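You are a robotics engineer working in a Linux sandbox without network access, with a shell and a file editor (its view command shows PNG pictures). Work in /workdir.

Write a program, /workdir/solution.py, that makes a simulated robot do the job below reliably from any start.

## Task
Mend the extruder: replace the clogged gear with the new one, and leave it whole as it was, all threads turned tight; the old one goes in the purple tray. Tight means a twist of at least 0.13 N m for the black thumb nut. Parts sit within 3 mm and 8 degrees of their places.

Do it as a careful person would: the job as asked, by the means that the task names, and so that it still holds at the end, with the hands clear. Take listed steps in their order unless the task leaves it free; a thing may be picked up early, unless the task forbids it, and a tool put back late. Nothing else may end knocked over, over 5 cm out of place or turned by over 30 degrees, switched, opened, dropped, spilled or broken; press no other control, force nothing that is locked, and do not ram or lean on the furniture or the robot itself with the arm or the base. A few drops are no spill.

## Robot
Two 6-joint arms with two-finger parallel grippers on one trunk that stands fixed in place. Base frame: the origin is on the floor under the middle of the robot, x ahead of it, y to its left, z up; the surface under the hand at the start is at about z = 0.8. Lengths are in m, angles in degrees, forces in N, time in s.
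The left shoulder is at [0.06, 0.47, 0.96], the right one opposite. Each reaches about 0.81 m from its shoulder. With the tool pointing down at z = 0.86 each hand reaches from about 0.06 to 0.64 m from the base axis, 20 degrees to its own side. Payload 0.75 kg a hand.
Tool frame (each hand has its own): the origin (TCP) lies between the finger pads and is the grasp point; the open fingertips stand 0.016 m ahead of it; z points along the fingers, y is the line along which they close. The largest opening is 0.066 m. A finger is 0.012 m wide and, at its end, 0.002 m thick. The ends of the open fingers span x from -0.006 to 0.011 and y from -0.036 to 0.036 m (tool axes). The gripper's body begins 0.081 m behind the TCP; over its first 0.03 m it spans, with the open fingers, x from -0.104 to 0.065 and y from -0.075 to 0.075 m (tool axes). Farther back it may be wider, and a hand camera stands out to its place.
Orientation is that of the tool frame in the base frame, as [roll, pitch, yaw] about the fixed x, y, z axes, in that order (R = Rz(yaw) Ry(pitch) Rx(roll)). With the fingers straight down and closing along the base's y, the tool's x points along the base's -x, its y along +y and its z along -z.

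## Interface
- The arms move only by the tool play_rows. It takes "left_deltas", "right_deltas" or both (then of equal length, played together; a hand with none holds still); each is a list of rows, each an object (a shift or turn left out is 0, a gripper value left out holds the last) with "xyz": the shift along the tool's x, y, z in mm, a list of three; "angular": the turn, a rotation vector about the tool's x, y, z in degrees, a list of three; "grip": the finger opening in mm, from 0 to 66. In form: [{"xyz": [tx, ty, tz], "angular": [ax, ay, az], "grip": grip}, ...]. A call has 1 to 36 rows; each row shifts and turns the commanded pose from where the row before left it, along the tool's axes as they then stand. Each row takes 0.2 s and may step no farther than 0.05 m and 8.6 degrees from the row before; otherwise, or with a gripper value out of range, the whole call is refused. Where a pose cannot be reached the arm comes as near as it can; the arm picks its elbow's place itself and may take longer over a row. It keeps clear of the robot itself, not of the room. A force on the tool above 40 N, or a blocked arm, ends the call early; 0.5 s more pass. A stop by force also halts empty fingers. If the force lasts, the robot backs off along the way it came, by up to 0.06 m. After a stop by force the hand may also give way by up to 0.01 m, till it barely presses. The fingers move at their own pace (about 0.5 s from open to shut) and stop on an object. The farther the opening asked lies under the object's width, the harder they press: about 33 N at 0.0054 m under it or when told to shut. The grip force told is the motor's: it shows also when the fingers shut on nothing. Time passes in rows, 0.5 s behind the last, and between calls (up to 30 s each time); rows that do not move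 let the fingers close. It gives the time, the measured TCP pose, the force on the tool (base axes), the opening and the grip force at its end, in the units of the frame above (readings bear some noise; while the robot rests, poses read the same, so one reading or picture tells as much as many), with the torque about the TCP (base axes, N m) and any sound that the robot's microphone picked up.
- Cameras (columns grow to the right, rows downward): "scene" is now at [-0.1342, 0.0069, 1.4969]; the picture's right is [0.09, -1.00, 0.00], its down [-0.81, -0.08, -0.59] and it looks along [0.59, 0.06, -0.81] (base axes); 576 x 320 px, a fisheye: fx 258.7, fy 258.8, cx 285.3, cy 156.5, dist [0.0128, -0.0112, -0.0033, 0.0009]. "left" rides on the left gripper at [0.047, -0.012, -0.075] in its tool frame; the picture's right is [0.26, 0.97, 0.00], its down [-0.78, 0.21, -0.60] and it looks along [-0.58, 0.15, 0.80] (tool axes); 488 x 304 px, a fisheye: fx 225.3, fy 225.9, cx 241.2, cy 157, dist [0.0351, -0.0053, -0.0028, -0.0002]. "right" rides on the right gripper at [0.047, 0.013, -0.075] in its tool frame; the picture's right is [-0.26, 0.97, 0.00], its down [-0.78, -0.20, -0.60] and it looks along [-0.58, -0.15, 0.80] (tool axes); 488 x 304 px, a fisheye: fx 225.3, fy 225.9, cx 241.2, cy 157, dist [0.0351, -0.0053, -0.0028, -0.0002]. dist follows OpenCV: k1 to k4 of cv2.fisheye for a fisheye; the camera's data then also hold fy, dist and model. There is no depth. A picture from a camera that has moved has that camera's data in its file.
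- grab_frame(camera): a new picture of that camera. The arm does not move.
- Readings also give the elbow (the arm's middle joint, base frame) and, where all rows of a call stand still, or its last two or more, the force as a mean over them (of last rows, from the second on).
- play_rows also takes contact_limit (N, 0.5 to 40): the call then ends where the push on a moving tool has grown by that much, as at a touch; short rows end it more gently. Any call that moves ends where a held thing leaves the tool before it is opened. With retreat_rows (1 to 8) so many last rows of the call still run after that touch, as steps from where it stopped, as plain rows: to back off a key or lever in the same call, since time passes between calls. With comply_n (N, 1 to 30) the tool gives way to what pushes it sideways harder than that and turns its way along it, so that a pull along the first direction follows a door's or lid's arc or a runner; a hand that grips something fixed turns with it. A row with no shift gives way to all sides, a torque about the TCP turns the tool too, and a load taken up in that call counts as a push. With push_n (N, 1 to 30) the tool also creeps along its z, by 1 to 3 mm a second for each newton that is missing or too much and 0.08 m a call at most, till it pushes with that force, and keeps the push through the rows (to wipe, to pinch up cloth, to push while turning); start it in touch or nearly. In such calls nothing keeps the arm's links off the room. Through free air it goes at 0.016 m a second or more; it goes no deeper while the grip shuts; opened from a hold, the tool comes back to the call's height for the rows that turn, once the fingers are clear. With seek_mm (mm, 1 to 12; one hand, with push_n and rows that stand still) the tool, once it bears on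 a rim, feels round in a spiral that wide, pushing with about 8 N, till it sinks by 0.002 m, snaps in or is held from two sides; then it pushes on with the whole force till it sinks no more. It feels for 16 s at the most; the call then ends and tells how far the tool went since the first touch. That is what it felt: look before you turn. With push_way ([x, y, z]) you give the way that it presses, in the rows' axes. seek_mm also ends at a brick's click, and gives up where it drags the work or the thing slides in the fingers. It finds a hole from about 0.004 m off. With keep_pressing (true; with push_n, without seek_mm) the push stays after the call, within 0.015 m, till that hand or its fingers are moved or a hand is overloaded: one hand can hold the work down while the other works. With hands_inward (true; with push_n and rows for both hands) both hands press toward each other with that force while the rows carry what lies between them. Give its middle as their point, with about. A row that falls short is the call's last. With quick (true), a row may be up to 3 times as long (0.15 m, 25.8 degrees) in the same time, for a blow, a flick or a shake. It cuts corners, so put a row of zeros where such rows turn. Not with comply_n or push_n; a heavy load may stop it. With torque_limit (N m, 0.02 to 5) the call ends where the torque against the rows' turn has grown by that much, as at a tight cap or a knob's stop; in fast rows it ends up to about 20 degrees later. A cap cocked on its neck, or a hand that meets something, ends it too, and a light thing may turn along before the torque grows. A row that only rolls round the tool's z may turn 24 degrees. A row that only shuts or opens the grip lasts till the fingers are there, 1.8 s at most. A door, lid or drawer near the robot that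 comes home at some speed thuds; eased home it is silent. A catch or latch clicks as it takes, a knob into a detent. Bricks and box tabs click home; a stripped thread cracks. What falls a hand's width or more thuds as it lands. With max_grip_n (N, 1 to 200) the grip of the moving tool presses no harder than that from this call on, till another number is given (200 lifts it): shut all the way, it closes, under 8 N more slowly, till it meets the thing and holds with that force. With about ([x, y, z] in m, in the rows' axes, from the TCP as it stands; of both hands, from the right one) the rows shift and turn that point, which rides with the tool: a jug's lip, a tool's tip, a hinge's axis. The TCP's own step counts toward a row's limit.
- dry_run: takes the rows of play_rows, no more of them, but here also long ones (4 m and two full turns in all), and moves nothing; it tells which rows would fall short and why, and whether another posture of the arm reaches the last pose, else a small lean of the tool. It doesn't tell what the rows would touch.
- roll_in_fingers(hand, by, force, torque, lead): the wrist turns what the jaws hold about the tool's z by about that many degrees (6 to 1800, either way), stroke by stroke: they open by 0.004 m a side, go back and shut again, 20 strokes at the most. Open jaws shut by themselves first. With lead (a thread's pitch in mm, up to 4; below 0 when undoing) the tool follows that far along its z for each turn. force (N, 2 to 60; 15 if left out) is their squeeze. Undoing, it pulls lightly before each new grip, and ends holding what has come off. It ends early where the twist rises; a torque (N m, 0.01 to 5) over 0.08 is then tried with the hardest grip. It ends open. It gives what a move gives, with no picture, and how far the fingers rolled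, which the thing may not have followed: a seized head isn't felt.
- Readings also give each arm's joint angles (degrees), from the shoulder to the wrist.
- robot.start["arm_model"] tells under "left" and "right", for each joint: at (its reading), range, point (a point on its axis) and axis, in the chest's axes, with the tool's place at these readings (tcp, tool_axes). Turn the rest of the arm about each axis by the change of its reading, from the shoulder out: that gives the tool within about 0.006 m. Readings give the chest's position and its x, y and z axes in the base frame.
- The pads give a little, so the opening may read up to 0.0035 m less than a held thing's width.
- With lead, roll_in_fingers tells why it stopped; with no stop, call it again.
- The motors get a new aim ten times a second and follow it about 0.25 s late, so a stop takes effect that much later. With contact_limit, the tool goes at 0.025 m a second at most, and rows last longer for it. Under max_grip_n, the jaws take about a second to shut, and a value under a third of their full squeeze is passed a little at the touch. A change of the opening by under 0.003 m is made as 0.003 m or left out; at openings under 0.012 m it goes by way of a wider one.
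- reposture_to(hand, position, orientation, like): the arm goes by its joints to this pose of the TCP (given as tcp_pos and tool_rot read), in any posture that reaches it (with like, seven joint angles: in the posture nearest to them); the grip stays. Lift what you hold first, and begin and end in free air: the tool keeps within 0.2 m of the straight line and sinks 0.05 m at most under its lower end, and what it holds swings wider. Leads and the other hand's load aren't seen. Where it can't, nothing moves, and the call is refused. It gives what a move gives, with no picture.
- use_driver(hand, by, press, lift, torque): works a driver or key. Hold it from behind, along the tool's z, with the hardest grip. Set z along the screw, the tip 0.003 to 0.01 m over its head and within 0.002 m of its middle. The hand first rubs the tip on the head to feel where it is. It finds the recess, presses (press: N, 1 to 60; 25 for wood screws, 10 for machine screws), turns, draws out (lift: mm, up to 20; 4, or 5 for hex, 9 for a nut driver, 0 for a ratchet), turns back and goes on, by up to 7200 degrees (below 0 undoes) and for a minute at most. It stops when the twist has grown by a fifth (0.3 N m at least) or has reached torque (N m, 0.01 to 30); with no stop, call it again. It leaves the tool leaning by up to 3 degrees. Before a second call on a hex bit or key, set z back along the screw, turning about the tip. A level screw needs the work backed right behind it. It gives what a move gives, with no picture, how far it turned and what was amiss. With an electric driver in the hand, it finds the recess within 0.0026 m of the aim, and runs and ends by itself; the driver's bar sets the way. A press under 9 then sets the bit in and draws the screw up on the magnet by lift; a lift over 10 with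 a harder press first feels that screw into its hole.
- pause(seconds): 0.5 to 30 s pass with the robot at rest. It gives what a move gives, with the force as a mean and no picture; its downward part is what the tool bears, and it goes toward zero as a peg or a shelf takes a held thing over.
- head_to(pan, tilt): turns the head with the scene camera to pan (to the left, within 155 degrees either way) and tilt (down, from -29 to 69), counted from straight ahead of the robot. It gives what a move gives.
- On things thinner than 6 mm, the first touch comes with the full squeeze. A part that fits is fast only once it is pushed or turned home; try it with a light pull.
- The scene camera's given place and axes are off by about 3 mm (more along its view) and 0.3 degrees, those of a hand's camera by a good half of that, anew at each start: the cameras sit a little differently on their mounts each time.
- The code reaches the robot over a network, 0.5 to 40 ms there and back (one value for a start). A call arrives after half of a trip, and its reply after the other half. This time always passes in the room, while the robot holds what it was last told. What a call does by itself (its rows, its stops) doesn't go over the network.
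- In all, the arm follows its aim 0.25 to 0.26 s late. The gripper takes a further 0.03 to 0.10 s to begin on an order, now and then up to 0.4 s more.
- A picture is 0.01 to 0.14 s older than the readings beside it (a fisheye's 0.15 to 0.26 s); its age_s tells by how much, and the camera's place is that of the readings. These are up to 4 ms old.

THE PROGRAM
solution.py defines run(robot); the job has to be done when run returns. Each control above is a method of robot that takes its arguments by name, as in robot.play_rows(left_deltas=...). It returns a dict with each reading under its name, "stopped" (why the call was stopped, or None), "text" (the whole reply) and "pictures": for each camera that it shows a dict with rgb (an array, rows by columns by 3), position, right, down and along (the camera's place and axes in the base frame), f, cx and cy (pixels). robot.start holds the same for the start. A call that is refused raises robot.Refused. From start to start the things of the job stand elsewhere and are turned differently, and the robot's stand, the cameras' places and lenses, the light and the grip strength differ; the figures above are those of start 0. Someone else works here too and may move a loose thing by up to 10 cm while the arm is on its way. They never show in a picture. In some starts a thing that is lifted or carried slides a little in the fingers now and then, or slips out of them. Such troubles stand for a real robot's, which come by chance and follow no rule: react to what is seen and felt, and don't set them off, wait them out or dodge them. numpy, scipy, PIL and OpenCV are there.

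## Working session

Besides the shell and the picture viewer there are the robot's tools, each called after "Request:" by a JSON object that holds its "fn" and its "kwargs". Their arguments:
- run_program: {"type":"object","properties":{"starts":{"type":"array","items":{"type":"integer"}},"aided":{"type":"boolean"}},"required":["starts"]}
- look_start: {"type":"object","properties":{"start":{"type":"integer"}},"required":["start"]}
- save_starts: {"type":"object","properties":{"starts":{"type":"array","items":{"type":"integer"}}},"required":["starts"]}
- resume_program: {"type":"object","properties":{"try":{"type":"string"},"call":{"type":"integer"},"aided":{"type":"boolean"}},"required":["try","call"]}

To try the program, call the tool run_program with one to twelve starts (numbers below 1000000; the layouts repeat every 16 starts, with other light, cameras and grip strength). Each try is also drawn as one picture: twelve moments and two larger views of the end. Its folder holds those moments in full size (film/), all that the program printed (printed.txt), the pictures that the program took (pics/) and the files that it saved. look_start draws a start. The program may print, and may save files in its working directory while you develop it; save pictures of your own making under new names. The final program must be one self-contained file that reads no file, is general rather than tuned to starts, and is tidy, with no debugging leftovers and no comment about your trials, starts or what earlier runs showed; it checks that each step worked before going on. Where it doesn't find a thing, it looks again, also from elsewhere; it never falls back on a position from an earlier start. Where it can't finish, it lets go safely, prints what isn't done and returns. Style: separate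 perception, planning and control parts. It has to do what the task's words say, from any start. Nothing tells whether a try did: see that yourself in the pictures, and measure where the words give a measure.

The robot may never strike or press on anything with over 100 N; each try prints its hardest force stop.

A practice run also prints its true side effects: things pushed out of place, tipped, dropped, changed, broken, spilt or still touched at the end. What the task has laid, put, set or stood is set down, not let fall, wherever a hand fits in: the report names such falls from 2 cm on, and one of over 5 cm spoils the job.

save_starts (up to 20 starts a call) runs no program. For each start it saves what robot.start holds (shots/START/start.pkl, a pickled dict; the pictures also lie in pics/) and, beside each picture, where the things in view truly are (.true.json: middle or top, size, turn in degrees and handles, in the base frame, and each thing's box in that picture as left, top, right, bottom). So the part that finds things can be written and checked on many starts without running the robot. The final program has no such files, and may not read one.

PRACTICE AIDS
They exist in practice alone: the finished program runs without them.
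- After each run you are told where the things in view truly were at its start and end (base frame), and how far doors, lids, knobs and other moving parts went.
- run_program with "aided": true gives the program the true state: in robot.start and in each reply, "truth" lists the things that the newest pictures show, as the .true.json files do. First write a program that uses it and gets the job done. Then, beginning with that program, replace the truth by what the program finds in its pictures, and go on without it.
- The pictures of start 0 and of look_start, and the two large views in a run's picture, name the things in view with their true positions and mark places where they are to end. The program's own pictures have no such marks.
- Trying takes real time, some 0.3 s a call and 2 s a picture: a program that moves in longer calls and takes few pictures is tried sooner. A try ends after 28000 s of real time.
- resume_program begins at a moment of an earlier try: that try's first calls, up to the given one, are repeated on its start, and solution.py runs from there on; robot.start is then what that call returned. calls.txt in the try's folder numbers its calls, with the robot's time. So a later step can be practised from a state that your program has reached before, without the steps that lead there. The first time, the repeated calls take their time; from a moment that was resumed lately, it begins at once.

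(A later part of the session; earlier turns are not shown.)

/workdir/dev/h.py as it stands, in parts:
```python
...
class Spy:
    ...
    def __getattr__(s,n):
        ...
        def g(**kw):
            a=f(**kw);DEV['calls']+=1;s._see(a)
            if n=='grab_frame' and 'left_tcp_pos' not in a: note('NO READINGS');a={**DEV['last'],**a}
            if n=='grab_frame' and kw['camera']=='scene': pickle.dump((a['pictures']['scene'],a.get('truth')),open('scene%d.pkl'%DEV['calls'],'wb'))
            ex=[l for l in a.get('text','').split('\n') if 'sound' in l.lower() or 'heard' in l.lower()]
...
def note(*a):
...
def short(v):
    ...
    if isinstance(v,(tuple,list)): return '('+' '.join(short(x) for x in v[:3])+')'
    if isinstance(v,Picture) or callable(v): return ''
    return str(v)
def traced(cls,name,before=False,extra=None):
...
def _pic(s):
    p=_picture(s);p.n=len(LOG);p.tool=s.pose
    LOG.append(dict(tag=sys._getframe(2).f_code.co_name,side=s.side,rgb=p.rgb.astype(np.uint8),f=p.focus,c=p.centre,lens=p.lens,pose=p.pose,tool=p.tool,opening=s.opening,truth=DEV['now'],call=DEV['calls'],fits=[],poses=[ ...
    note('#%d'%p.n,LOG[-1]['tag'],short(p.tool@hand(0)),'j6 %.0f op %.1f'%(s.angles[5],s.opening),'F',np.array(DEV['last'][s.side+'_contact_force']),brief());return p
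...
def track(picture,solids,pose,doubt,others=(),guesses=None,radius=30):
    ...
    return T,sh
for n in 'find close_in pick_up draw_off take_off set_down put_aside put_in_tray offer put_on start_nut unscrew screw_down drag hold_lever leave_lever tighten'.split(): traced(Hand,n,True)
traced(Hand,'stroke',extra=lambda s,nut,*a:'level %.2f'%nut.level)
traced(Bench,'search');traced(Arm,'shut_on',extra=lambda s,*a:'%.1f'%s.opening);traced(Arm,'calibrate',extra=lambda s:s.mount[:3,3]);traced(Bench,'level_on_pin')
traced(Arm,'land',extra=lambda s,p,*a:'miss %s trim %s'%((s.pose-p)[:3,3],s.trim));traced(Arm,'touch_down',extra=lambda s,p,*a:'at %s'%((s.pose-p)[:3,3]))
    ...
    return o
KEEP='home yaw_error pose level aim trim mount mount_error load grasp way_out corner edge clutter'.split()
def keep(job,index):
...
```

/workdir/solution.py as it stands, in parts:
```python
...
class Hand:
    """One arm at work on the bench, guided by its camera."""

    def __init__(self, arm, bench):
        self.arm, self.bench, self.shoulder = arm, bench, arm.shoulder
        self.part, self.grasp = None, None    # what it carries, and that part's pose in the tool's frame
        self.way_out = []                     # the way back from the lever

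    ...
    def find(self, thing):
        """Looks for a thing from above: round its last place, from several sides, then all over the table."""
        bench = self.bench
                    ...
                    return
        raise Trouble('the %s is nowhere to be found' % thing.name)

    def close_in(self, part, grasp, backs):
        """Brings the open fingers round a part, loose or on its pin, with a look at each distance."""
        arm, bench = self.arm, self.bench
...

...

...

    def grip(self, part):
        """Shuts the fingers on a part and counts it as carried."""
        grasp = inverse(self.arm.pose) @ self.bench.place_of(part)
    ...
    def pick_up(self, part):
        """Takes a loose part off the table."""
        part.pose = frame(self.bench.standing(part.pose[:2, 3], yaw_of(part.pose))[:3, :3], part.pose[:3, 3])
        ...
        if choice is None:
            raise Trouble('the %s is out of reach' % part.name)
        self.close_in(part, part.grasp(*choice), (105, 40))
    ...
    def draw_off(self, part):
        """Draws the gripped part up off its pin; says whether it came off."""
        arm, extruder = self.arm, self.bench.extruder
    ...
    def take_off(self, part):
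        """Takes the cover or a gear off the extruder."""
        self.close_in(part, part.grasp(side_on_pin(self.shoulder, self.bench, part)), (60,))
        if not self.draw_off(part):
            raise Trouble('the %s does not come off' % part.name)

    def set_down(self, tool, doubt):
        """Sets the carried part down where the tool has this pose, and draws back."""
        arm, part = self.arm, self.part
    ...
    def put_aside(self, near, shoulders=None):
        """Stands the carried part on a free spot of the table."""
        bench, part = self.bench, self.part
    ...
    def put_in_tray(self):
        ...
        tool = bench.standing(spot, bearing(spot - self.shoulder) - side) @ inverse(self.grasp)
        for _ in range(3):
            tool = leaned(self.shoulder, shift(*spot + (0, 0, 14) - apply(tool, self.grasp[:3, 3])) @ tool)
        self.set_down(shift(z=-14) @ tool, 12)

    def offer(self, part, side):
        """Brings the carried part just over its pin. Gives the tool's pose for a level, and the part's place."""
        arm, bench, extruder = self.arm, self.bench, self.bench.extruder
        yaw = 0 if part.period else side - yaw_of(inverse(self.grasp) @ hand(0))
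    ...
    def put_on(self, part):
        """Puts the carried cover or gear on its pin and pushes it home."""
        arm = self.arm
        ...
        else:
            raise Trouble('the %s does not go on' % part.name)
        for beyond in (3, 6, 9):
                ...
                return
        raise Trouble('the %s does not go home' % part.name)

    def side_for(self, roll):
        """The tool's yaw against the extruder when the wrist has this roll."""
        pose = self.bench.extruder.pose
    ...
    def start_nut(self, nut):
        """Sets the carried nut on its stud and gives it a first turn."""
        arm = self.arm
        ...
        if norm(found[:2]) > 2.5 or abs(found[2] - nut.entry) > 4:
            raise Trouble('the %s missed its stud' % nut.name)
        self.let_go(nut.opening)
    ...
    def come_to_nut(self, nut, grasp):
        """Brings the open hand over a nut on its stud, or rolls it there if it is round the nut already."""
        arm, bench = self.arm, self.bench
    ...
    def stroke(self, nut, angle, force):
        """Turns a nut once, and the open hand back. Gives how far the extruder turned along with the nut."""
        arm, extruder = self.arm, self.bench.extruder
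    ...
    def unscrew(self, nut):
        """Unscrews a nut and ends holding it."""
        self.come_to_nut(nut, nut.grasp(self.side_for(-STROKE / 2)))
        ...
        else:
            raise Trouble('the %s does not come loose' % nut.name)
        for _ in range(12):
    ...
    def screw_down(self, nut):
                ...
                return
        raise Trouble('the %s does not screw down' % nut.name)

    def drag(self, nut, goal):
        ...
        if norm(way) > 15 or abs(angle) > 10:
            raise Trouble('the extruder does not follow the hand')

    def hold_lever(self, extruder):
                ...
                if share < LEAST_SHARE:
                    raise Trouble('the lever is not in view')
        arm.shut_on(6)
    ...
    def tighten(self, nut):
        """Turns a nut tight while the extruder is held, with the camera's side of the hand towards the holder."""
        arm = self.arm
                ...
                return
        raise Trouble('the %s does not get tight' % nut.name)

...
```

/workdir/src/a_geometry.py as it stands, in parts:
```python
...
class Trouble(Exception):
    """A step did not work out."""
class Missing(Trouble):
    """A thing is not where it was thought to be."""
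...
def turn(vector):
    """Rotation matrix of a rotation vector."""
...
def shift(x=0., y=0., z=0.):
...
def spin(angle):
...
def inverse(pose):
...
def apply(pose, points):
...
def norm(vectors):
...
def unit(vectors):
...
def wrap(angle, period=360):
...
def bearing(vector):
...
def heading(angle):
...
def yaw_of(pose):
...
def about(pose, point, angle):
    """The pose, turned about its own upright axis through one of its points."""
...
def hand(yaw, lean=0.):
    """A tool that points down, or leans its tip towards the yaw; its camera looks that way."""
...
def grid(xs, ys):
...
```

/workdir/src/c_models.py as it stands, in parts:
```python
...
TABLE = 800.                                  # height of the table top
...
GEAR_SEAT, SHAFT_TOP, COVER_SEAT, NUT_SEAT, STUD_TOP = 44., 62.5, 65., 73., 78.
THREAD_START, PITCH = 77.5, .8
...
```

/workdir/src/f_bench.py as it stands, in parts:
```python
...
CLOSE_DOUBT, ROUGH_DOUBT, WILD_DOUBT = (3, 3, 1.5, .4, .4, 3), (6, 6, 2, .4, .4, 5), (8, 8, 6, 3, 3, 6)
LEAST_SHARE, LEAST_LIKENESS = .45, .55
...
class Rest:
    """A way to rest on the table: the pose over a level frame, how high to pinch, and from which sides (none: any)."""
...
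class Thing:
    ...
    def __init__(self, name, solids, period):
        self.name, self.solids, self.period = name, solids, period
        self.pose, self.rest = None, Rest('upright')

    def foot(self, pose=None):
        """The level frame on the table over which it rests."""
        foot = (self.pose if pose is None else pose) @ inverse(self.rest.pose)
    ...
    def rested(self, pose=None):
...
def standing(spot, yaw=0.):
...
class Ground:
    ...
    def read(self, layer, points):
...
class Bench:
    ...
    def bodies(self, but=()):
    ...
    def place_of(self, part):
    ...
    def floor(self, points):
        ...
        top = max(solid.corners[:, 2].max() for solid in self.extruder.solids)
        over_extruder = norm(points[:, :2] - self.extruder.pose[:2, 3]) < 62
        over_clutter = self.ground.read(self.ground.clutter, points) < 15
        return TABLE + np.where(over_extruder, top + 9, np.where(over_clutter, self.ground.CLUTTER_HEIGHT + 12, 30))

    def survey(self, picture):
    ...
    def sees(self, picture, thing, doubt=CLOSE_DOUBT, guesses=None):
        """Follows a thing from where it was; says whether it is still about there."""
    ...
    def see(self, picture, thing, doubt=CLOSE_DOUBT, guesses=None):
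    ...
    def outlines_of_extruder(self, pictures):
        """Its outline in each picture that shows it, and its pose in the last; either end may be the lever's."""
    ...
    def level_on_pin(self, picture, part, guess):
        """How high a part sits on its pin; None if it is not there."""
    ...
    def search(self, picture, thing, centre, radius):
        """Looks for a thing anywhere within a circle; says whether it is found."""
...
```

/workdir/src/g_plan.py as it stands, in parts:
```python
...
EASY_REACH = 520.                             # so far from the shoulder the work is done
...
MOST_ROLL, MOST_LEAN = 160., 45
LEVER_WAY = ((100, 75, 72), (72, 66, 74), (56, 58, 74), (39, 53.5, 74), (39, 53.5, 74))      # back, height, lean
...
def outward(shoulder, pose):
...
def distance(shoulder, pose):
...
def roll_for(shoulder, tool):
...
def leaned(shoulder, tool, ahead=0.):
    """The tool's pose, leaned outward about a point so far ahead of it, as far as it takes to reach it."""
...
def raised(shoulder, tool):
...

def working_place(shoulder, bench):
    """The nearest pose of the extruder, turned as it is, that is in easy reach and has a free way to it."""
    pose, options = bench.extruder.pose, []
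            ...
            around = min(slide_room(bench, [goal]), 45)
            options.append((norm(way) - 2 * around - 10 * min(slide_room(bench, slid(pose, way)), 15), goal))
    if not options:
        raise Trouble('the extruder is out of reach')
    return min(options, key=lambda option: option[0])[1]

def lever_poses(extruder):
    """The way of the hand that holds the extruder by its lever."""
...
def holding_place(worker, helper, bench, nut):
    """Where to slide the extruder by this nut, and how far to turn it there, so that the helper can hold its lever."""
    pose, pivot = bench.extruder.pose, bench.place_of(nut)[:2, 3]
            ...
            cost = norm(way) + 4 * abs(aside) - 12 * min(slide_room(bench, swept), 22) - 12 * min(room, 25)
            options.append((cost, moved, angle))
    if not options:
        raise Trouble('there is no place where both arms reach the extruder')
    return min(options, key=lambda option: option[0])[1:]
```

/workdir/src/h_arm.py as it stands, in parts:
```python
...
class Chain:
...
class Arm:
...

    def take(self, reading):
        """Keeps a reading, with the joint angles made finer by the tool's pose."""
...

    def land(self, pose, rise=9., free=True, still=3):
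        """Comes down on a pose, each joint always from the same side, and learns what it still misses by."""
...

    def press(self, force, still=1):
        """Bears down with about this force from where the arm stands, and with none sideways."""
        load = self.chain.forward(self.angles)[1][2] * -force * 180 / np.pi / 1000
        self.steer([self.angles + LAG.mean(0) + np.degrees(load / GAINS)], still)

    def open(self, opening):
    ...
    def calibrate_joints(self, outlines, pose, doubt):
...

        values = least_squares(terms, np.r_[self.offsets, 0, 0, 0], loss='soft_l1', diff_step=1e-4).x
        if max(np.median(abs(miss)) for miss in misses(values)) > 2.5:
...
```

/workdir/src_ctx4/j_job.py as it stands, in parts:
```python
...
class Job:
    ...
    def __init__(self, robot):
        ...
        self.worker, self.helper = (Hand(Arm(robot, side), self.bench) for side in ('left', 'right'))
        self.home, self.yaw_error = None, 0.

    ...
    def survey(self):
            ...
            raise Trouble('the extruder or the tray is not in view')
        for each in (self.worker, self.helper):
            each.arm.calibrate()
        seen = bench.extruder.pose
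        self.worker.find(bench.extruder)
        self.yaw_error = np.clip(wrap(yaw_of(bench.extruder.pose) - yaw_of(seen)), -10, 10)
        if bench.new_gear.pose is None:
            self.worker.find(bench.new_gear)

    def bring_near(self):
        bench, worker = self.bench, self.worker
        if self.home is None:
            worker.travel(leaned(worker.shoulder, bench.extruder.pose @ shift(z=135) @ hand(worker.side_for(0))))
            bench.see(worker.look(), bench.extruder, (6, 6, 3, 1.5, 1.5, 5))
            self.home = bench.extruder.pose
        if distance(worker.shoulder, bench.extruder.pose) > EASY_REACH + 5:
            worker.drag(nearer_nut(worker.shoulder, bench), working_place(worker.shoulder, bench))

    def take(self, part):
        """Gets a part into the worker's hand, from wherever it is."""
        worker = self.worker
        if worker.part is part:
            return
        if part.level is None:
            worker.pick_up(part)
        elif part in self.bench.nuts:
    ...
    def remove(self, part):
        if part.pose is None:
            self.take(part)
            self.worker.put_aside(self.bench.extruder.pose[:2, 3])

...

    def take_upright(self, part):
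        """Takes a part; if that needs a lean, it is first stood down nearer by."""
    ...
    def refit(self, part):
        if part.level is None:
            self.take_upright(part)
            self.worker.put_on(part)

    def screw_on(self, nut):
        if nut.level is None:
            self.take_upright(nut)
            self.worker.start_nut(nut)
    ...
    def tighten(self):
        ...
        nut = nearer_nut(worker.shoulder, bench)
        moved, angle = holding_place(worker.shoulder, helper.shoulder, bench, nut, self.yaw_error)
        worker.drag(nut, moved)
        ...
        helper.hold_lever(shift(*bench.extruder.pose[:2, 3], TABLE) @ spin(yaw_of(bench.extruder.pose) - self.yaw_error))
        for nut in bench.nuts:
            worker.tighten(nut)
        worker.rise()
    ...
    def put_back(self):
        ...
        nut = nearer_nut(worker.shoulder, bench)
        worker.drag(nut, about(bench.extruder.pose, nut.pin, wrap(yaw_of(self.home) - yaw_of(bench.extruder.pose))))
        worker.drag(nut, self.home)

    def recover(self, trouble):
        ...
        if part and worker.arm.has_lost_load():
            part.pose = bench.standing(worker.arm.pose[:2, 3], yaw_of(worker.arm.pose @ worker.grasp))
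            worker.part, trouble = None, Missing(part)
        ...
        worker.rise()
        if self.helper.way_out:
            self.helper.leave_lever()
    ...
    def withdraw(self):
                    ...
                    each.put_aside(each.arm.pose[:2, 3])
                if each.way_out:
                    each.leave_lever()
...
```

```bash
cd /workdir; cat > src/i_hand.py <<'E'
# ---------------------------------------------------------------- control: what a hand can do

STROKE, SHORT_STROKE = 300., 55.
TIGHT_TWIST, LEAST_TWIST = .21, .16           # N m, beyond the wrist's own friction
NUDGES = [(0, 0), (0, 0)] + [1.2 * heading(angle) for angle in (0, 180, 90, 270)]


class Hand:
    """One arm at work on the bench, guided by its camera."""

    def __init__(self, arm, bench):
        self.arm, self.bench, self.shoulder = arm, bench, arm.shoulder
        self.part = None                      # what it carries
        self.gripped = self.grasp = None      # that part's pose in the tool's frame, as taken and as last seen
        self.way_in = []                      # the joint angles on the way to the lever

    # moving

    def rise(self):
        arm = self.arm
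        tool = self.carrying([arm.pose])[0] if self.part else raised(self.shoulder, arm.pose)
        if tool[2, 3] > arm.pose[2, 3] + 4:
            arm.move(tool, step=15, still=0)

    def carrying(self, tools):
        load = apply(self.grasp, np.vstack([solid.corners for solid in self.part.solids]))
        return low_way(self.shoulder, self.bench, tools, np.vstack([hand_points(self.arm.opening), load]))

    def travel(self, pose, still=3):
        """Goes to a pose: straight if it is near, else over all things, and with a load no higher than need be."""
        arm, way = self.arm, []
        roll = arm.angles_for(pose)[5] - arm.angles[5]
        if norm((pose - arm.pose)[:2, 3]) > 35 or abs(roll) > 40:
            self.rise()
            if abs(roll) > 40:
                arm.roll(roll, still=0)
            way = [raised(self.shoulder, pose)]
            if self.part:
                way = self.carrying([arm.pose] + [arm.chain.forward(angles)[0] for angles in arm.path_through([pose], 20)])
        arm.move(*way, pose, step=25, still=still)

    def park(self):
        self.rise()
        side = np.sign(self.shoulder[1])
        self.travel(shift(310, 400 * side, 1080) @ hand(-16 * side), still=0)

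    # looking

    def look(self):
        """A new picture; how the carried part sits in the fingers is measured in it."""
        picture, tool = self.arm.picture(), self.arm.pose
        if self.part:
            pose, share = track(picture, self.part.solids, tool @ self.gripped, (.6, .6, 2, .5, .5, 1),
                                self.bench.bodies(), radius=15)
            if share > LEAST_SHARE:
                self.grasp = inverse(tool) @ pose
                slide = (pose - tool @ self.gripped)[2, 3]
                if abs(slide) > 2.5:
                    self.gripped = inverse(tool) @ shift(z=slide) @ tool @ self.gripped
            picture.riders.append((self.part.solids, tool @ self.grasp))
        return picture

    def calibrate(self, told, doubt):
        """Looks at the extruder from several postures and learns how far the joints' readings are off.

        Another camera has told where the extruder is, with this doubt; it may have been moved since.
        """
        extruder, pictures = self.bench.extruder, []
        for pose in views_of(self.shoulder, extruder.pose):
            self.travel(pose)
            pictures.append(self.arm.picture())
        outlines, seen = self.bench.outlines_of_extruder(pictures)
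        if len(outlines) < len(pictures) - 2:
            raise Missing(extruder)
        if norm((seen - told)[:2, 3]) > 35:
            told, doubt = seen, 50
        told = standing(told[:2, 3], yaw_of(seen))
        extruder.pose = self.arm.calibrate_joints(outlines, told, (doubt, doubt, 20))

    def find(self, thing):
        """Looks for a thing from above: round its last place, from several sides, then all over the table."""
        bench = self.bench
        last = (bench.extruder if thing.pose is None else thing).pose[:2, 3]
        sweep = sorted(grid((260, 440), (-300, -150, 0, 150, 300)).reshape(-1, 2), key=lambda spot: norm(spot - last))
        views = [(last, roll) for roll in (0, 110, -110)] + [(spot, 0) for spot in sweep]
        for spot, roll in views:
            if norm(spot - self.shoulder[:2]) < 860:
                self.travel(overview(self.shoulder, spot, roll))
                picture = self.look()
                if thing.pose is not None and bench.sees(picture, thing, ROUGH_DOUBT):
                    return
                if bench.search(picture, thing, spot, 135):
                    return
        raise Trouble('the %s is nowhere to be found' % thing.name)

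    # taking and setting down

    def close_in(self, part, grasp, backs, opening):
        """Brings the open fingers round a part, loose or on its pin, with a look at each distance."""
        arm, bench = self.arm, self.bench
        seen = part if part.level is None else bench.extruder

        def goal():
            return bench.place_of(part) @ inverse(grasp)

        arm.open(opening)
        for back in backs:
            self.travel(leaned(self.shoulder, goal() @ shift(z=-back)))
            bench.see(self.look(), seen, ROUGH_DOUBT)
        for _ in range(4):
            arm.land(goal())
            bench.see(self.look(), seen)
            if (abs((inverse(goal()) @ arm.pose)[:3, 3]) < (1.1, 2, 1.5)).all():
                return

    def grip(self, part):
        """Shuts the fingers on a part and counts it as carried."""
        grasp = inverse(self.arm.pose) @ self.bench.place_of(part)
        grasp[1, 3] = 0
        self.arm.shut_on(part.width)
        self.part, self.gripped, self.grasp = part, grasp, grasp
        part.pose = part.level = None

    def let_go(self, opening):
        self.arm.press(0, still=0)
        self.arm.open(opening)
        self.part = None

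    def pick_up(self, part, wish=0.):
        """Takes a loose part off the table."""
        grasp = best_grasp(self.shoulder, self.bench, part, part.opening + 8, wish)
        if grasp is None:
            raise Trouble('the %s is out of reach' % part.name)
        self.close_in(part, grasp, (100, 35), part.opening + 8)
        self.grip(part)
        self.rise()

    def draw_off(self, part):
        """Draws the gripped part up off its pin; says whether it came off."""
        arm, extruder = self.arm, self.bench.extruder
        level, low = part.level, arm.pose
        self.grip(part)
        arm.move(shift(z=part.entry - level + 7) @ low, step=4, still=3)
        self.bench.see(self.look(), extruder, (6, 6, 5, 1.5, 1.5, 5))
        if (inverse(extruder.pose) @ arm.pose @ self.grasp)[2, 3] > part.entry + 2.5:
            return True
        arm.move(low, step=4)
        self.let_go(part.opening)
        part.level = level
        return False

    def take_off(self, part):
        """Takes the cover or a gear off the extruder."""
        self.close_in(part, part.grasp(side_on_pin(self.shoulder, self.bench, part)), (55,), part.opening)
        if not self.draw_off(part):
            raise Trouble('the %s does not come off' % part.name)

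    def set_down(self, tool, doubt):
        """Sets the carried part down where the tool has this pose, and draws back."""
        arm, part = self.arm, self.part
        self.travel(leaned(self.shoulder, shift(z=doubt + 15) @ tool), still=0)
        arm.touch_down(tool, doubt)
        place = part.rested(arm.pose @ self.grasp)
        self.let_go(part.opening)
        part.pose = place
        arm.move(arm.pose @ shift(z=-35), step=10, still=3)

    def put_aside(self, near, shoulders=None):
        """Stands the carried part on a free spot of the table."""
        bench, part = self.bench, self.part
        spot = free_spot(bench, shoulders or [self.shoulder], near, part.width * .7)
        turned = bearing(spot - self.shoulder[:2]) - outward(self.shoulder, self.arm.pose)
        foot = standing(spot, yaw_of(part.foot(self.arm.pose @ self.grasp)) + turned)
        self.set_down(foot @ part.rest.pose @ inverse(self.grasp), 4)
        bench.see(self.look(), part, ROUGH_DOUBT)

    def put_in_tray(self):
        bench, part = self.bench, self.part
        corners = apply(self.grasp, np.vstack([solid.corners for solid in part.solids]))

        def over_floor(height):
            spot = spot_in_tray(self.shoulder, bench.tray.pose)
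            tool = shift(*spot) @ hand(bearing(spot - self.shoulder))
            for _ in range(3):
                points = apply(tool, corners)
                tool = leaned(self.shoulder, shift(*spot + (0, 0, height) - (*points.mean(0)[:2], points[:, 2].min())) @ tool)
            return tool

        self.travel(over_floor(36))
        bench.see(self.look(), bench.tray, ROUGH_DOUBT)
        self.set_down(shift(z=-10) @ over_floor(10), 6)

    # fitting

    def offer(self, part, side):
        """Brings the carried part just over its pin. Gives the tool's pose for a level, and the part's place."""
        arm, bench, extruder = self.arm, self.bench, self.bench.extruder
        yaw = 0 if part.period else side - yaw_of(inverse(self.grasp) @ hand(0))

        def at(level):
            return extruder.pose @ shift(*part.pin, level) @ spin(yaw) @ inverse(self.grasp)

        def place(doubt=CLOSE_DOUBT):
            bench.see(self.look(), extruder, doubt)
            return (inverse(extruder.pose @ shift(*part.pin)) @ arm.pose @ self.grasp)[:3, 3]

        self.travel(at(STUD_TOP + 17))
        place(ROUGH_DOUBT)
        for _ in range(4):
            arm.land(at(part.entry + 4))
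            if norm(place()[:2]) < 1.1:
                break
        return at, place

    def put_on(self, part):
        """Puts the carried cover or gear on its pin and pushes it home."""
        arm, bench = self.arm, self.bench
        at, place = self.offer(part, side_on_pin(self.shoulder, bench, part))
        for nudge in NUDGES:
            arm.land(shift(*nudge) @ at(part.entry - 5.5), rise=14.5, free=False)
            if place()[2] < part.entry - 3:
                break
            arm.move(shift(z=9) @ arm.pose, still=0)
        else:
            raise Trouble('the %s does not go on' % part.name)
        for beyond in (3, 6):
            arm.move(at(part.seat - beyond), step=4, still=3)
            if place()[2] < part.seat + 2.5:
                self.let_go(part.opening)
                part.level = part.seat
                arm.move(arm.pose @ shift(z=-30), step=10, still=3)
                picture = self.look()
                bench.see(picture, bench.extruder)
                bench.level_on_pin(picture, part, part.seat)
                return
        raise Trouble('the %s does not go home' % part.name)

    # the nuts

    def side_for(self, roll):
        """The tool's yaw against the extruder when the wrist has this roll."""
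        pose = self.bench.extruder.pose
        return outward(self.shoulder, pose) + roll - yaw_of(pose)

    def start_nut(self, nut):
        """Sets the carried nut on its stud and gives it a first turn."""
        arm = self.arm
        at, place = self.offer(nut, self.side_for(STROKE / 2))
        arm.land(at(nut.entry - 2), rise=11, free=False)
        arm.press(7)
        arm.roll(-45, still=3)
        found = place()
        if norm(found[:2]) > 2.5 or abs(found[2] - nut.entry) > 3.5:
            raise Trouble('the %s missed its stud' % nut.name)
        self.let_go(nut.opening)
        nut.level = nut.entry - PITCH * 45 / 360

    def come_to_nut(self, nut, grasp):
        """Brings the open hand over a nut on its stud, or rolls it there if it is round the nut already."""
        arm, bench = self.arm, self.bench
        goal = bench.place_of(nut) @ inverse(grasp)
        arm.open(nut.opening)
        if norm((goal - arm.pose)[:3, 3]) < 6:
            arm.roll(arm.angles_for(goal)[5] - arm.angles[5], still=3)
        else:
            self.travel(leaned(self.shoulder, goal @ shift(z=-32)))
        bench.see(self.look(), bench.extruder, ROUGH_DOUBT)

    def follow_extruder(self, nut, expected, least, most):
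        """Sees where the extruder has got to, which may have turned about the nut by an angle in this range."""
        turns = np.linspace(least, most, int((most - least) / 8) + 2)
        self.bench.extruder.pose = expected
        self.bench.see(self.look(), self.bench.extruder, guesses=[about(expected, nut.pin, angle) for angle in turns])

    def stroke(self, nut, angle, force):
        """Turns a nut once, and the open hand back. Gives how far the extruder turned along with the nut."""
        arm, extruder = self.arm, self.bench.extruder
        before = extruder.rested()
        arm.land(self.bench.place_of(nut) @ inverse(nut.grasp(self.side_for(-np.sign(angle) * STROKE / 2))), rise=6, still=0)
        arm.shut_on(nut.width)
        strayed = before[:2, 3] - extruder.station
        arm.press(force, aside=-unit(strayed) * min(.3 * norm(strayed), 4))
        arm.roll(angle, still=0)
        self.let_go(nut.opening)
        arm.roll(-angle, still=3)
        level, nut.level = nut.level, np.clip(nut.level + PITCH * angle / 360, nut.seat, nut.entry)
        self.follow_extruder(nut, before, min(angle, -8), max(angle, 8))
        along = angle / 2 + wrap(yaw_of(extruder.pose) - yaw_of(before) - angle / 2)
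        nut.level = np.clip(level + PITCH * (angle - along) / 360, nut.seat, nut.entry)
        return along

    def unscrew(self, nut):
        """Unscrews a nut and ends holding it."""
        self.come_to_nut(nut, nut.grasp(self.side_for(-STROKE / 2)))
        for force in (14, 20, 26):
            if nut.level > nut.seat + .2 or self.stroke(nut, SHORT_STROKE, force) < SHORT_STROKE / 3:
                break
        else:
            raise Trouble('the %s does not come loose' % nut.name)
        for _ in range(12):
            if nut.level >= nut.entry:
                self.close_in(nut, nut.grasp(self.side_for(-STROKE / 2)), (), nut.opening)
                self.arm.shut_on(nut.width)
                self.arm.press(4)
                self.arm.roll(STROKE / 2)
                self.arm.press(0)
                if self.draw_off(nut):
                    return
                self.come_to_nut(nut, nut.grasp(self.side_for(-STROKE / 2)))
            self.stroke(nut, STROKE, 7)
        raise Trouble('the %s does not come off' % nut.name)

    def screw_down(self, nut):
        """Turns a nut that is on its stud until it has had its turns and takes the extruder along."""
        self.come_to_nut(nut, nut.grasp(self.side_for(STROKE / 2)))
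        for _ in range(24):
            left = (nut.level - nut.seat) / PITCH * 360
            angle = np.clip(left - 80, SHORT_STROKE, STROKE)
            if -self.stroke(nut, -angle, 9) > (14 if left < 140 else .5 * angle):
                nut.level = nut.seat
                return
        raise Trouble('the %s does not screw down' % nut.name)

    def drag(self, nut, way=np.zeros(2), angle=0.):
        """Slides the extruder on the table by a nut that is screwed down, or turns it about that nut."""
        arm, bench, extruder = self.arm, self.bench, self.bench.extruder
        if norm(way) < 10 and abs(angle) < 7:
            return
        side, place = self.side_for(-np.clip(angle, -240, 240) / 2), bench.place_of(nut)
        spot = place[:2, 3] + way
        lean = least_lean(self.shoulder, nut, [place, shift(*way + 6 * unit(way)) @ place], side)
        if lean is None:
            raise Trouble('the extruder is out of reach')
        self.close_in(nut, nut.grasp(side, lean), (32,), nut.opening)
        arm.shut_on(nut.width)
        arm.press(0)
        for _ in range(5):
            before, resting = arm.pose, extruder.rested()
            roll = np.clip(.9 * angle, -MOST_ROLL - arm.angles[5], MOST_ROLL - arm.angles[5])
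            moved = shift(*way + min(norm(way) / 2, 3) * unit(way)) @ about(resting, nut.pin, roll)
            arm.move(moved @ inverse(resting) @ before, step=6, still=3)
            self.follow_extruder(nut, extruder.rested(arm.pose @ inverse(before) @ resting), min(-roll, 0) - 40, max(-roll, 0) + 40)
            way = spot - bench.place_of(nut)[:2, 3]
            if abs(angle) >= 7:
                angle -= roll / 2 + wrap(yaw_of(extruder.pose) - yaw_of(resting) - roll / 2)
            if norm(way) < 7 and (abs(angle) < 7 or abs(arm.angles[5]) > MOST_ROLL - 10):
                break
        self.let_go(nut.opening)
        if norm(way) > 15:
            raise Trouble('the extruder does not follow the hand')
        self.drag(nut, angle=angle * (abs(angle) > 12))

    def hold_lever(self):
        """Comes in from the side and grips the extruder's lever."""
        arm, extruder = self.arm, self.bench.extruder
        above, beside = poses_before_lever(self.shoulder, extruder.pose)
        arm.open(34)
        self.travel(above, still=0)
        self.way_in = arm.unbend(beside)
        trim = np.zeros(3)
        for index in range(len(LEVER_WAY)):
            goal = lever_poses(extruder.rested())[index]
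            path = arm.path_through([shift(*trim) @ goal], 7)
            arm.follow(path, still=3)
            self.way_in += path
            trim = np.clip(trim + .7 * (goal - arm.pose)[:3, 3], -6, 6)
            pose, share = track(arm.picture(), extruder.shape(flank=True), extruder.rested(), (4, 4, 4, 1, 1, 2))
            if share < LEAST_SHARE:
                raise Trouble('the lever is not in view')
            extruder.pose = pose
        arm.shut_on(6)
        arm.press(0)

    def leave_lever(self):
        self.let_go(34)
        self.arm.follow(self.way_in[::-1], still=0)
        self.way_in = []

    def tighten(self, nut):
        """Turns a nut tight while the extruder is held, with the camera's side of the hand towards the holder."""
        arm = self.arm
        roll = np.clip(roll_for(self.shoulder, self.bench.extruder.pose @ hand(90)) + 40, 80 - MOST_ROLL, MOST_ROLL - 5)
        grasp = shift(.8) @ nut.grasp(self.side_for(roll))
        for _ in range(6):
            self.close_in(nut, grasp, (28,), nut.opening)
            arm.roll(-6, still=5)
            friction, twists = arm.twist, [0., 0., 0.]
            arm.shut_on(nut.width)
            arm.press(5)
            for _ in range(11):
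                arm.roll(-7, still=5)
                twists.append(abs(arm.twist - friction))
                slipping = twists[-1] > LEAST_TWIST and twists[-1] < twists[-3] + .02
                if twists[-1] > TIGHT_TWIST or slipping:
                    break
            self.let_go(nut.opening)
            if max(twists) > LEAST_TWIST:
                return
        raise Trouble('the %s does not get tight' % nut.name)


E
python3 - <<'E'
def edit(p):
    global s,path
    path=p;s=open(p).read()
def rep(a,b):
    global s
    assert s.count(a)==1,(s.count(a),a)
    s=s.replace(a,b);open(path,'w').write(s)
edit('/workdir/src/h_arm.py')
rep(", diff_step=1e-4","")
rep('''    def press(self, force, still=1):
        """Bears down with about this force from where the arm stands, and with none sideways."""
        load = self.chain.forward(self.angles)[1][2] * -force * 180 / np.pi / 1000
        self.steer([self.angles + LAG.mean(0) + np.degrees(load / GAINS)], still)
''','''    def press(self, force, aside=(0, 0), still=1):
        """Bears down with about this force from where the arm stands, aiming so far aside."""
        slopes = self.chain.forward(self.angles)[1]
        load = slopes[2] * -force * 180 / np.pi / 1000
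        self.steer([self.angles + LAG.mean(0) + np.degrees(load / GAINS) + np.linalg.solve(slopes, [*aside, 0, 0, 0, 0])], still)
''')
rep('''    def land(self''','''    def unbend(self, pose):
        """Goes by the joints to a pose in the arm's plane that bends the wrist the other way. Gives the path."""
        ends = [self.angles, self.chain.solve(pose, np.r_[self.angles[:3], 0, -30, 0])]
        if ends[1] is None or not self.chain.allows(ends[1]):
            raise Trouble('the lever is out of the %s arm\\'s reach' % self.side)
        path = np.linspace(*ends, 18)
        path[:, 3] = self.offsets[3]
        self.follow(path, still=0)
        return list(path)

    def land(self''')
edit('/workdir/src/g_plan.py')
rep('''def lever_poses''','''def poses_before_lever(shoulder, extruder):
    """Two poses in the arm's own plane from which the way to the lever begins."""
    yaw = outward(shoulder, extruder)
    return [shift(*(extruder[:2, 3] - back * heading(yaw)), TABLE + z) @ hand(yaw, lean)
            for back, z, lean in ((200, 170, 30), (125, 105, 72))]


def lever_poses''')
rep('''            options.append((cost, moved, angle))
    if not options:
        raise Trouble('there is no place where both arms reach the extruder')
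    return min(options, key=lambda option: option[0])[1:]''','''            options.append((cost, way, yaw_of(goal)))
    if not options:
        raise Trouble('there is no place where both arms reach the extruder')
    return min(options, key=lambda option: option[0])[1:]''')
rep('"""Where to slide the extruder by this nut, and how far to turn it there, so','"""How to slide the extruder by this nut, and to which yaw to turn it then, so')
rep('''def working_place(shoulder, bench):
    """The nearest pose of the extruder, turned as it is, that is in easy reach and has a free way to it."""''','''def working_place(shoulder, bench):
    """The shortest free way along which the extruder slides into easy reach."""''')
rep("15), goal))","15), way))")
edit('/workdir/src/f_bench.py')
rep('''        self.pose, self.rest = None, Rest('upright')

    def shape''','''        self.pose, self.rest = None, Rest('upright')
        self.station = None                   # the spot at which it is worked on

    def shape''')
edit('/workdir/src/j_job.py')
rep("self.home, self.yaw_error = None, 0.","self.home = None")
i=s.index("        for each in (self.worker, self.helper):\n            each.arm.calibrate()");j=s.index("    def take(self")
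rep(s[i:j],'''        for each in (self.worker, self.helper):
            each.arm.calibrate_camera()
        told = bench.extruder.pose
        self.worker.find(bench.extruder)
        self.worker.calibrate(told, 4)
        self.home = bench.extruder.pose
        if bench.new_gear.pose is None:
            self.worker.find(bench.new_gear)

    def bring_near(self):
        bench, worker = self.bench, self.worker
        if distance(worker.shoulder, bench.extruder.pose) > EASY_REACH + 5:
            worker.drag(nearer_nut(worker.shoulder, bench), working_place(worker.shoulder, bench))
        bench.extruder.station = bench.extruder.pose[:2, 3]

''')
rep('''    def take(self, part):''','''    def take(self, part, wish=0.):''')
rep("worker.pick_up(part)","worker.pick_up(part, wish)")
rep('''    def take_upright(self, part):''','''    def take_upright(self, part, wish):''')
rep('''        self.take(part)
        if angle''','''        self.take(part, wish)
        if angle''')
rep('''[:2, 3])
            self.take(part)

    def refit''','''[:2, 3])
            self.take(part, wish)

    def refit''')
rep('''            self.take_upright(part)
''','''            side = side_on_pin(self.worker.shoulder, self.bench, part)
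            self.take_upright(part, roll_for(self.worker.shoulder, self.bench.extruder.pose @ hand(side)))
''')
rep("self.take_upright(nut)","self.take_upright(nut, STROKE / 2)")
i=s.index("        moved, angle = holding");j=s.index("        for nut in bench.nuts:\n            worker.tighten")
rep(s[i:j],'''        way, yaw = holding_place(worker.shoulder, helper.shoulder, bench, nut)
        worker.drag(nut, way)
        worker.drag(nut, angle=clockwise(yaw - yaw_of(bench.extruder.pose)))
        worker.park()
        helper.calibrate(bench.extruder.pose, 2)
        helper.hold_lever()
''')
rep('''        worker.drag(nut, about(bench.extruder.pose, nut.pin, wrap(yaw_of(self.home) - yaw_of(bench.extruder.pose))))
        worker.drag(nut, self.home)
''','''        for _ in range(3):
            worker.drag(nut, angle=wrap(yaw_of(self.home) - yaw_of(bench.extruder.pose)))
            worker.drag(nut, apply(self.home, (*nut.pin, 0))[:2] - bench.place_of(nut)[:2, 3])
            if abs(wrap(yaw_of(self.home) - yaw_of(bench.extruder.pose))) < 15:
                return
        raise Trouble('the extruder does not stay as it was turned')
''')
rep("bench.standing(worker.arm.pose[:2, 3], yaw_of(worker.arm.pose @ worker.grasp))","part.rested(worker.arm.pose @ worker.grasp)")
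rep("if self.helper.way_out:","if self.helper.way_in:")
rep("if each.way_out:","if each.way_in:")
rep("        bench, worker = self.bench, self.worker\n        part = worker.part","        worker = self.worker\n        part = worker.part")
edit('/workdir/dev/h.py')
rep("            if n=='grab_frame' and 'left_tcp_pos' not in a: note('NO READINGS');a={**DEV['last'],**a}\n","")
rep("traced(Arm,'calibrate',extra=lambda s:s.mount[:3,3])","traced(Arm,'calibrate_camera',extra=lambda s:s.mount[:3,3]);traced(Arm,'calibrate_joints',extra=lambda s,*a:s.offsets)")
rep("KEEP='home yaw_error pose level aim trim mount mount_error load grasp way_out corner edge clutter'","KEEP='home pose level aim trim mount offsets load grasp gripped way_in station corner edge clutter'")
rep("tool=p.tool,opening","tool=p.tool,readings=s.readings,mount=s.mount,opening")
rep("    if isinstance(v,Picture) or callable(v): return ''","    if isinstance(v,(Picture,Outline)) or callable(v): return ''")
rep("'find close_in","'calibrate find close_in")
E
sed -i 's/^    p=Picture(dict(rgb=l\[.rgb.\]\(.*\);p.tool=l\[.tool.\];return p/    p=Picture(dict(rgb=l["rgb"]\1;p.tool=l["tool"];p.readings=l.get("readings");return p/' dev/lib.py; tail -2 dev/lib.py; sh dev/mk.sh
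```

```text
    p=Picture(dict(rgb=l["rgb"],f=l['f'][0],fy=l['f'][1],cx=l['c'][0],cy=l['c'][1],dist=l['lens']),l['pose'],[(finger_solids(l['opening']),l['tool'])]);p.tool=l["tool"];p.readings=l.get("readings");return p
def load(run): return pickle.load(open(glob.glob('/workdir/runs/%s*/log.pkl'%run)[0],'rb'))
```

```bash
cd /workdir; ls; wc -l src/*; cat dev/mk.sh; cat dev/h.py
```

```text
__pycache__
dev
pics
runs
shots
solution.py
src
src_ctx3
src_ctx4
start0
  114 src/a_geometry.py
   84 src/b_solids.py
   54 src/c_models.py
  179 src/d_fit.py
   85 src/e_find.py
  223 src/f_bench.py
  191 src/g_plan.py
  239 src/h_arm.py
  401 src/i_hand.py
  168 src/j_job.py
 1738 total
#!/bin/sh
# mk.sh ["python line"]: library + harness; mk.sh final: library alone
cd /workdir
if [ "$1" = final ]; then cat src/[a-j]_*.py > solution.py; else cat src/[a-j]_*.py dev/h.py > solution.py; echo "$1" >> solution.py; fi
python3 -m py_compile solution.py


# ---- dev harness
import pickle,os,time,sys,traceback
np.set_printoptions(suppress=True,linewidth=200,precision=1)
LOG=[];DEV=dict(calls=0,truth={},now={},last=None,depth=0);RESUME=None;STOP_AFTER=None
class Spy:
    def __init__(s,r):
        s._r=r;s.start=r.start;s.Refused=r.Refused;s._see(r.start)
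        if 'arm_model' not in s.start or len(s.start.get('pictures') or {})<3:
            base=pickle.load(open('/workdir/shots/0/start.pkl','rb'));s.start=dict(s.start);s.start['pictures']=dict(s.start.get('pictures') or {})
            s.start.setdefault('arm_model',base['arm_model'])
            for h in ('left','right'):
                T=lambda q:frame(Rotation.from_euler('xyz',q[h+'_tool_rot'],degrees=True).as_matrix(),1000*np.array(q[h+'_tcp_pos']))
                c=T(s.start)@inverse(T(base))@camera_pose(base['pictures'][h])
                s.start['pictures'].setdefault(h,dict(position=c[:3,3]/1000,right=c[:3,0],down=c[:3,1],along=c[:3,2]))
    def _see(s,a):
        k={}
        for t in a.get('truth') or []:
            if 'centre' in t: k.setdefault(t['name'],[]).append(t)
        DEV['truth'].update(k)
        if k: DEV['now']=k
        if 'clock' in a: DEV['last']=a
    def __getattr__(s,n):
        f=getattr(s._r,n)
        def g(**kw):
            a=f(**kw);DEV['calls']+=1;s._see(a)
            if n=='grab_frame' and kw['camera']=='scene': pickle.dump((a['pictures']['scene'],a.get('truth')),open('scene%d.pkl'%DEV['calls'],'wb'))
            ex=[l for l in a.get('text','').split('\n') if 'sound' in l.lower() or 'heard' in l.lower()]
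            if a.get('stopped') or ex: note('!!',a.get('stopped'),ex,a['text'][:300].replace('\n','|'))
            return a
        return g
def brief(*names):
    out=[]
    for n,ts in DEV['now'].items():
        if any(k in n for k in names or ('gear','nut','extruder')):
            for t in ts: out.append('%s%s y%d t%d'%(n.split()[0][:3]+n.split()[-1][:3],tuple(int(round(v*1000)) for v in np.array(t['centre'])-[0,0,.8]),t['yaw'],t['tilt']))
    return ' '.join(out).replace(', ',',')
def note(*a):
    with open('trace.txt','a') as f: print('[%d %.0f]'%(DEV['calls'],DEV['last']['clock']),' '*DEV['depth'],*a,file=f)
def short(v):
    if hasattr(v,'name'): return v.name
    if isinstance(v,np.ndarray) and v.shape==(4,4): return '<%.1f %.1f %.1f y%.1f t%.1f,%.1f>'%(*v[:3,3],yaw_of(v),*(57.3*v[:2,2]))
    if isinstance(v,(float,np.floating)): return '%.2f'%v
    if isinstance(v,(tuple,list)): return '('+' '.join(short(x) for x in v[:3])+')'
    if isinstance(v,(Picture,Outline)) or callable(v): return ''
    return str(v)
def traced(cls,name,before=False,extra=None):
    f=getattr(cls,name)
    def g(s,*a,**k):
        if before: note('>',name,*map(short,a));DEV['depth']+=1
        try: r=f(s,*a,**k)
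        finally: DEV['depth']-=before
        if not before or r is not None or extra: note('<' if before else '',name,*([] if before else map(short,a)),'' if r is None else '= '+short(r),extra(s,*a) if extra else '')
        return r
    setattr(cls,name,g)
_picture=Arm.picture
def _pic(s):
    p=_picture(s);p.n=len(LOG);p.tool=s.pose
    LOG.append(dict(tag=sys._getframe(2).f_code.co_name,side=s.side,rgb=p.rgb.astype(np.uint8),f=p.focus,c=p.centre,lens=p.lens,pose=p.pose,tool=p.tool,readings=s.readings,mount=s.mount,opening=s.opening,truth=DEV['now'],call=DEV['calls'],fits=[],poses=[]))
    note('#%d'%p.n,LOG[-1]['tag'],short(p.tool@hand(0)),'j6 %.0f op %.1f'%(s.angles[5],s.opening),'F',np.array(DEV['last'][s.side+'_contact_force']),brief());return p
Arm.picture=_pic
_track=track
def track(picture,solids,pose,doubt,others=(),guesses=None,radius=30):
    T,sh=_track(picture,solids,pose,doubt,others,guesses,radius)
    if hasattr(picture,'n'):
        o=Outline(picture,solids,T,others);LOG[picture.n]['fits'].append(o.pixels);LOG[picture.n]['poses'].append((len(solids),pose,T,sh))
        note('   fit[%d] %.2f n%d'%(len(solids),sh,len(o)),short(T),'moved',(T-pose)[:3,3],'in tool',(inverse(picture.tool)@T)[:3,3],'tilt',(inverse(picture.tool)@T)[:2,2]*57.3)
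    return T,sh
for n in 'calibrate find close_in pick_up draw_off take_off set_down put_aside put_in_tray offer put_on start_nut unscrew screw_down drag hold_lever leave_lever tighten'.split(): traced(Hand,n,True)
traced(Hand,'stroke',extra=lambda s,nut,*a:'level %.2f'%nut.level)
traced(Bench,'search');traced(Arm,'shut_on',extra=lambda s,*a:'%.1f'%s.opening);traced(Arm,'calibrate_camera',extra=lambda s:s.mount[:3,3]);traced(Arm,'calibrate_joints',extra=lambda s,*a:s.offsets);traced(Bench,'level_on_pin')
traced(Arm,'land',extra=lambda s,p,*a:'miss %s trim %s'%((s.pose-p)[:3,3],s.trim));traced(Arm,'touch_down',extra=lambda s,p,*a:'at %s'%((s.pose-p)[:3,3]))
_roll=Arm.roll
def _r(s,angle,still=2):
    _roll(s,angle,still)
    if still==5: note('   roll %.0f j6 %.1f Tz %.3f op %.1f'%(angle,s.angles[5],s.twist,s.opening),np.array(DEV['last'][s.side+'_contact_force']))
Arm.roll=_r
def objects(job):
    b=job.bench;o=dict(job=job,bench=b,ex=b.extruder,tray=b.tray,left=job.worker.arm,right=job.helper.arm,w=job.worker,h=job.helper)
    o.update({p.name:p for p in b.extruder.parts})
    if b.ground: o['ground']=b.ground
    return o
KEEP='home pose level aim trim mount offsets load grasp gripped way_in station corner edge clutter'.split()
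def keep(job,index):
    d={n:{k:v for k,v in vars(o).items() if k in KEEP and not(k=='pose' and isinstance(o,Arm))} for n,o in objects(job).items()}
    pickle.dump(dict(call=DEV['calls'],index=index,state=d),open('ck%d.pkl'%index,'wb'))
def restore(job,path):
    d=pickle.load(open('/workdir/runs/'+path,'rb'));DEV['calls']=d['call'];job.bench.ground=Ground.__new__(Ground)
    for n,o in objects(job).items(): vars(o).update(d['state'][n])
    return d['index']
_attempt=Job.attempt
def _att(s,step,*a):
    note('=== STEP',DEV['index'],step.__name__,*map(short,a));_attempt(s,step,*a);DEV['index']+=1;keep(s,DEV['index']);note('=== done; next ck%d at call %d'%(DEV['index'],DEV['calls']))
Job.attempt=_att
_recover=Job.recover
def _rec(s,t): note('!!! RECOVER',t);print('[%d] step %d'%(DEV['calls'],DEV['index']));_recover(s,t)
Job.recover=_rec
def run(robot):
    try:
        job=Job(Spy(robot));DEV['index']=first=restore(job,RESUME) if RESUME else 0
        steps=job.steps()[first:STOP_AFTER];job.steps=lambda:list(steps);job.run();print('t=%.0f pics %d'%(DEV['last']['clock'],len(LOG)))
    finally: pickle.dump(LOG,open('log.pkl','wb'))
```

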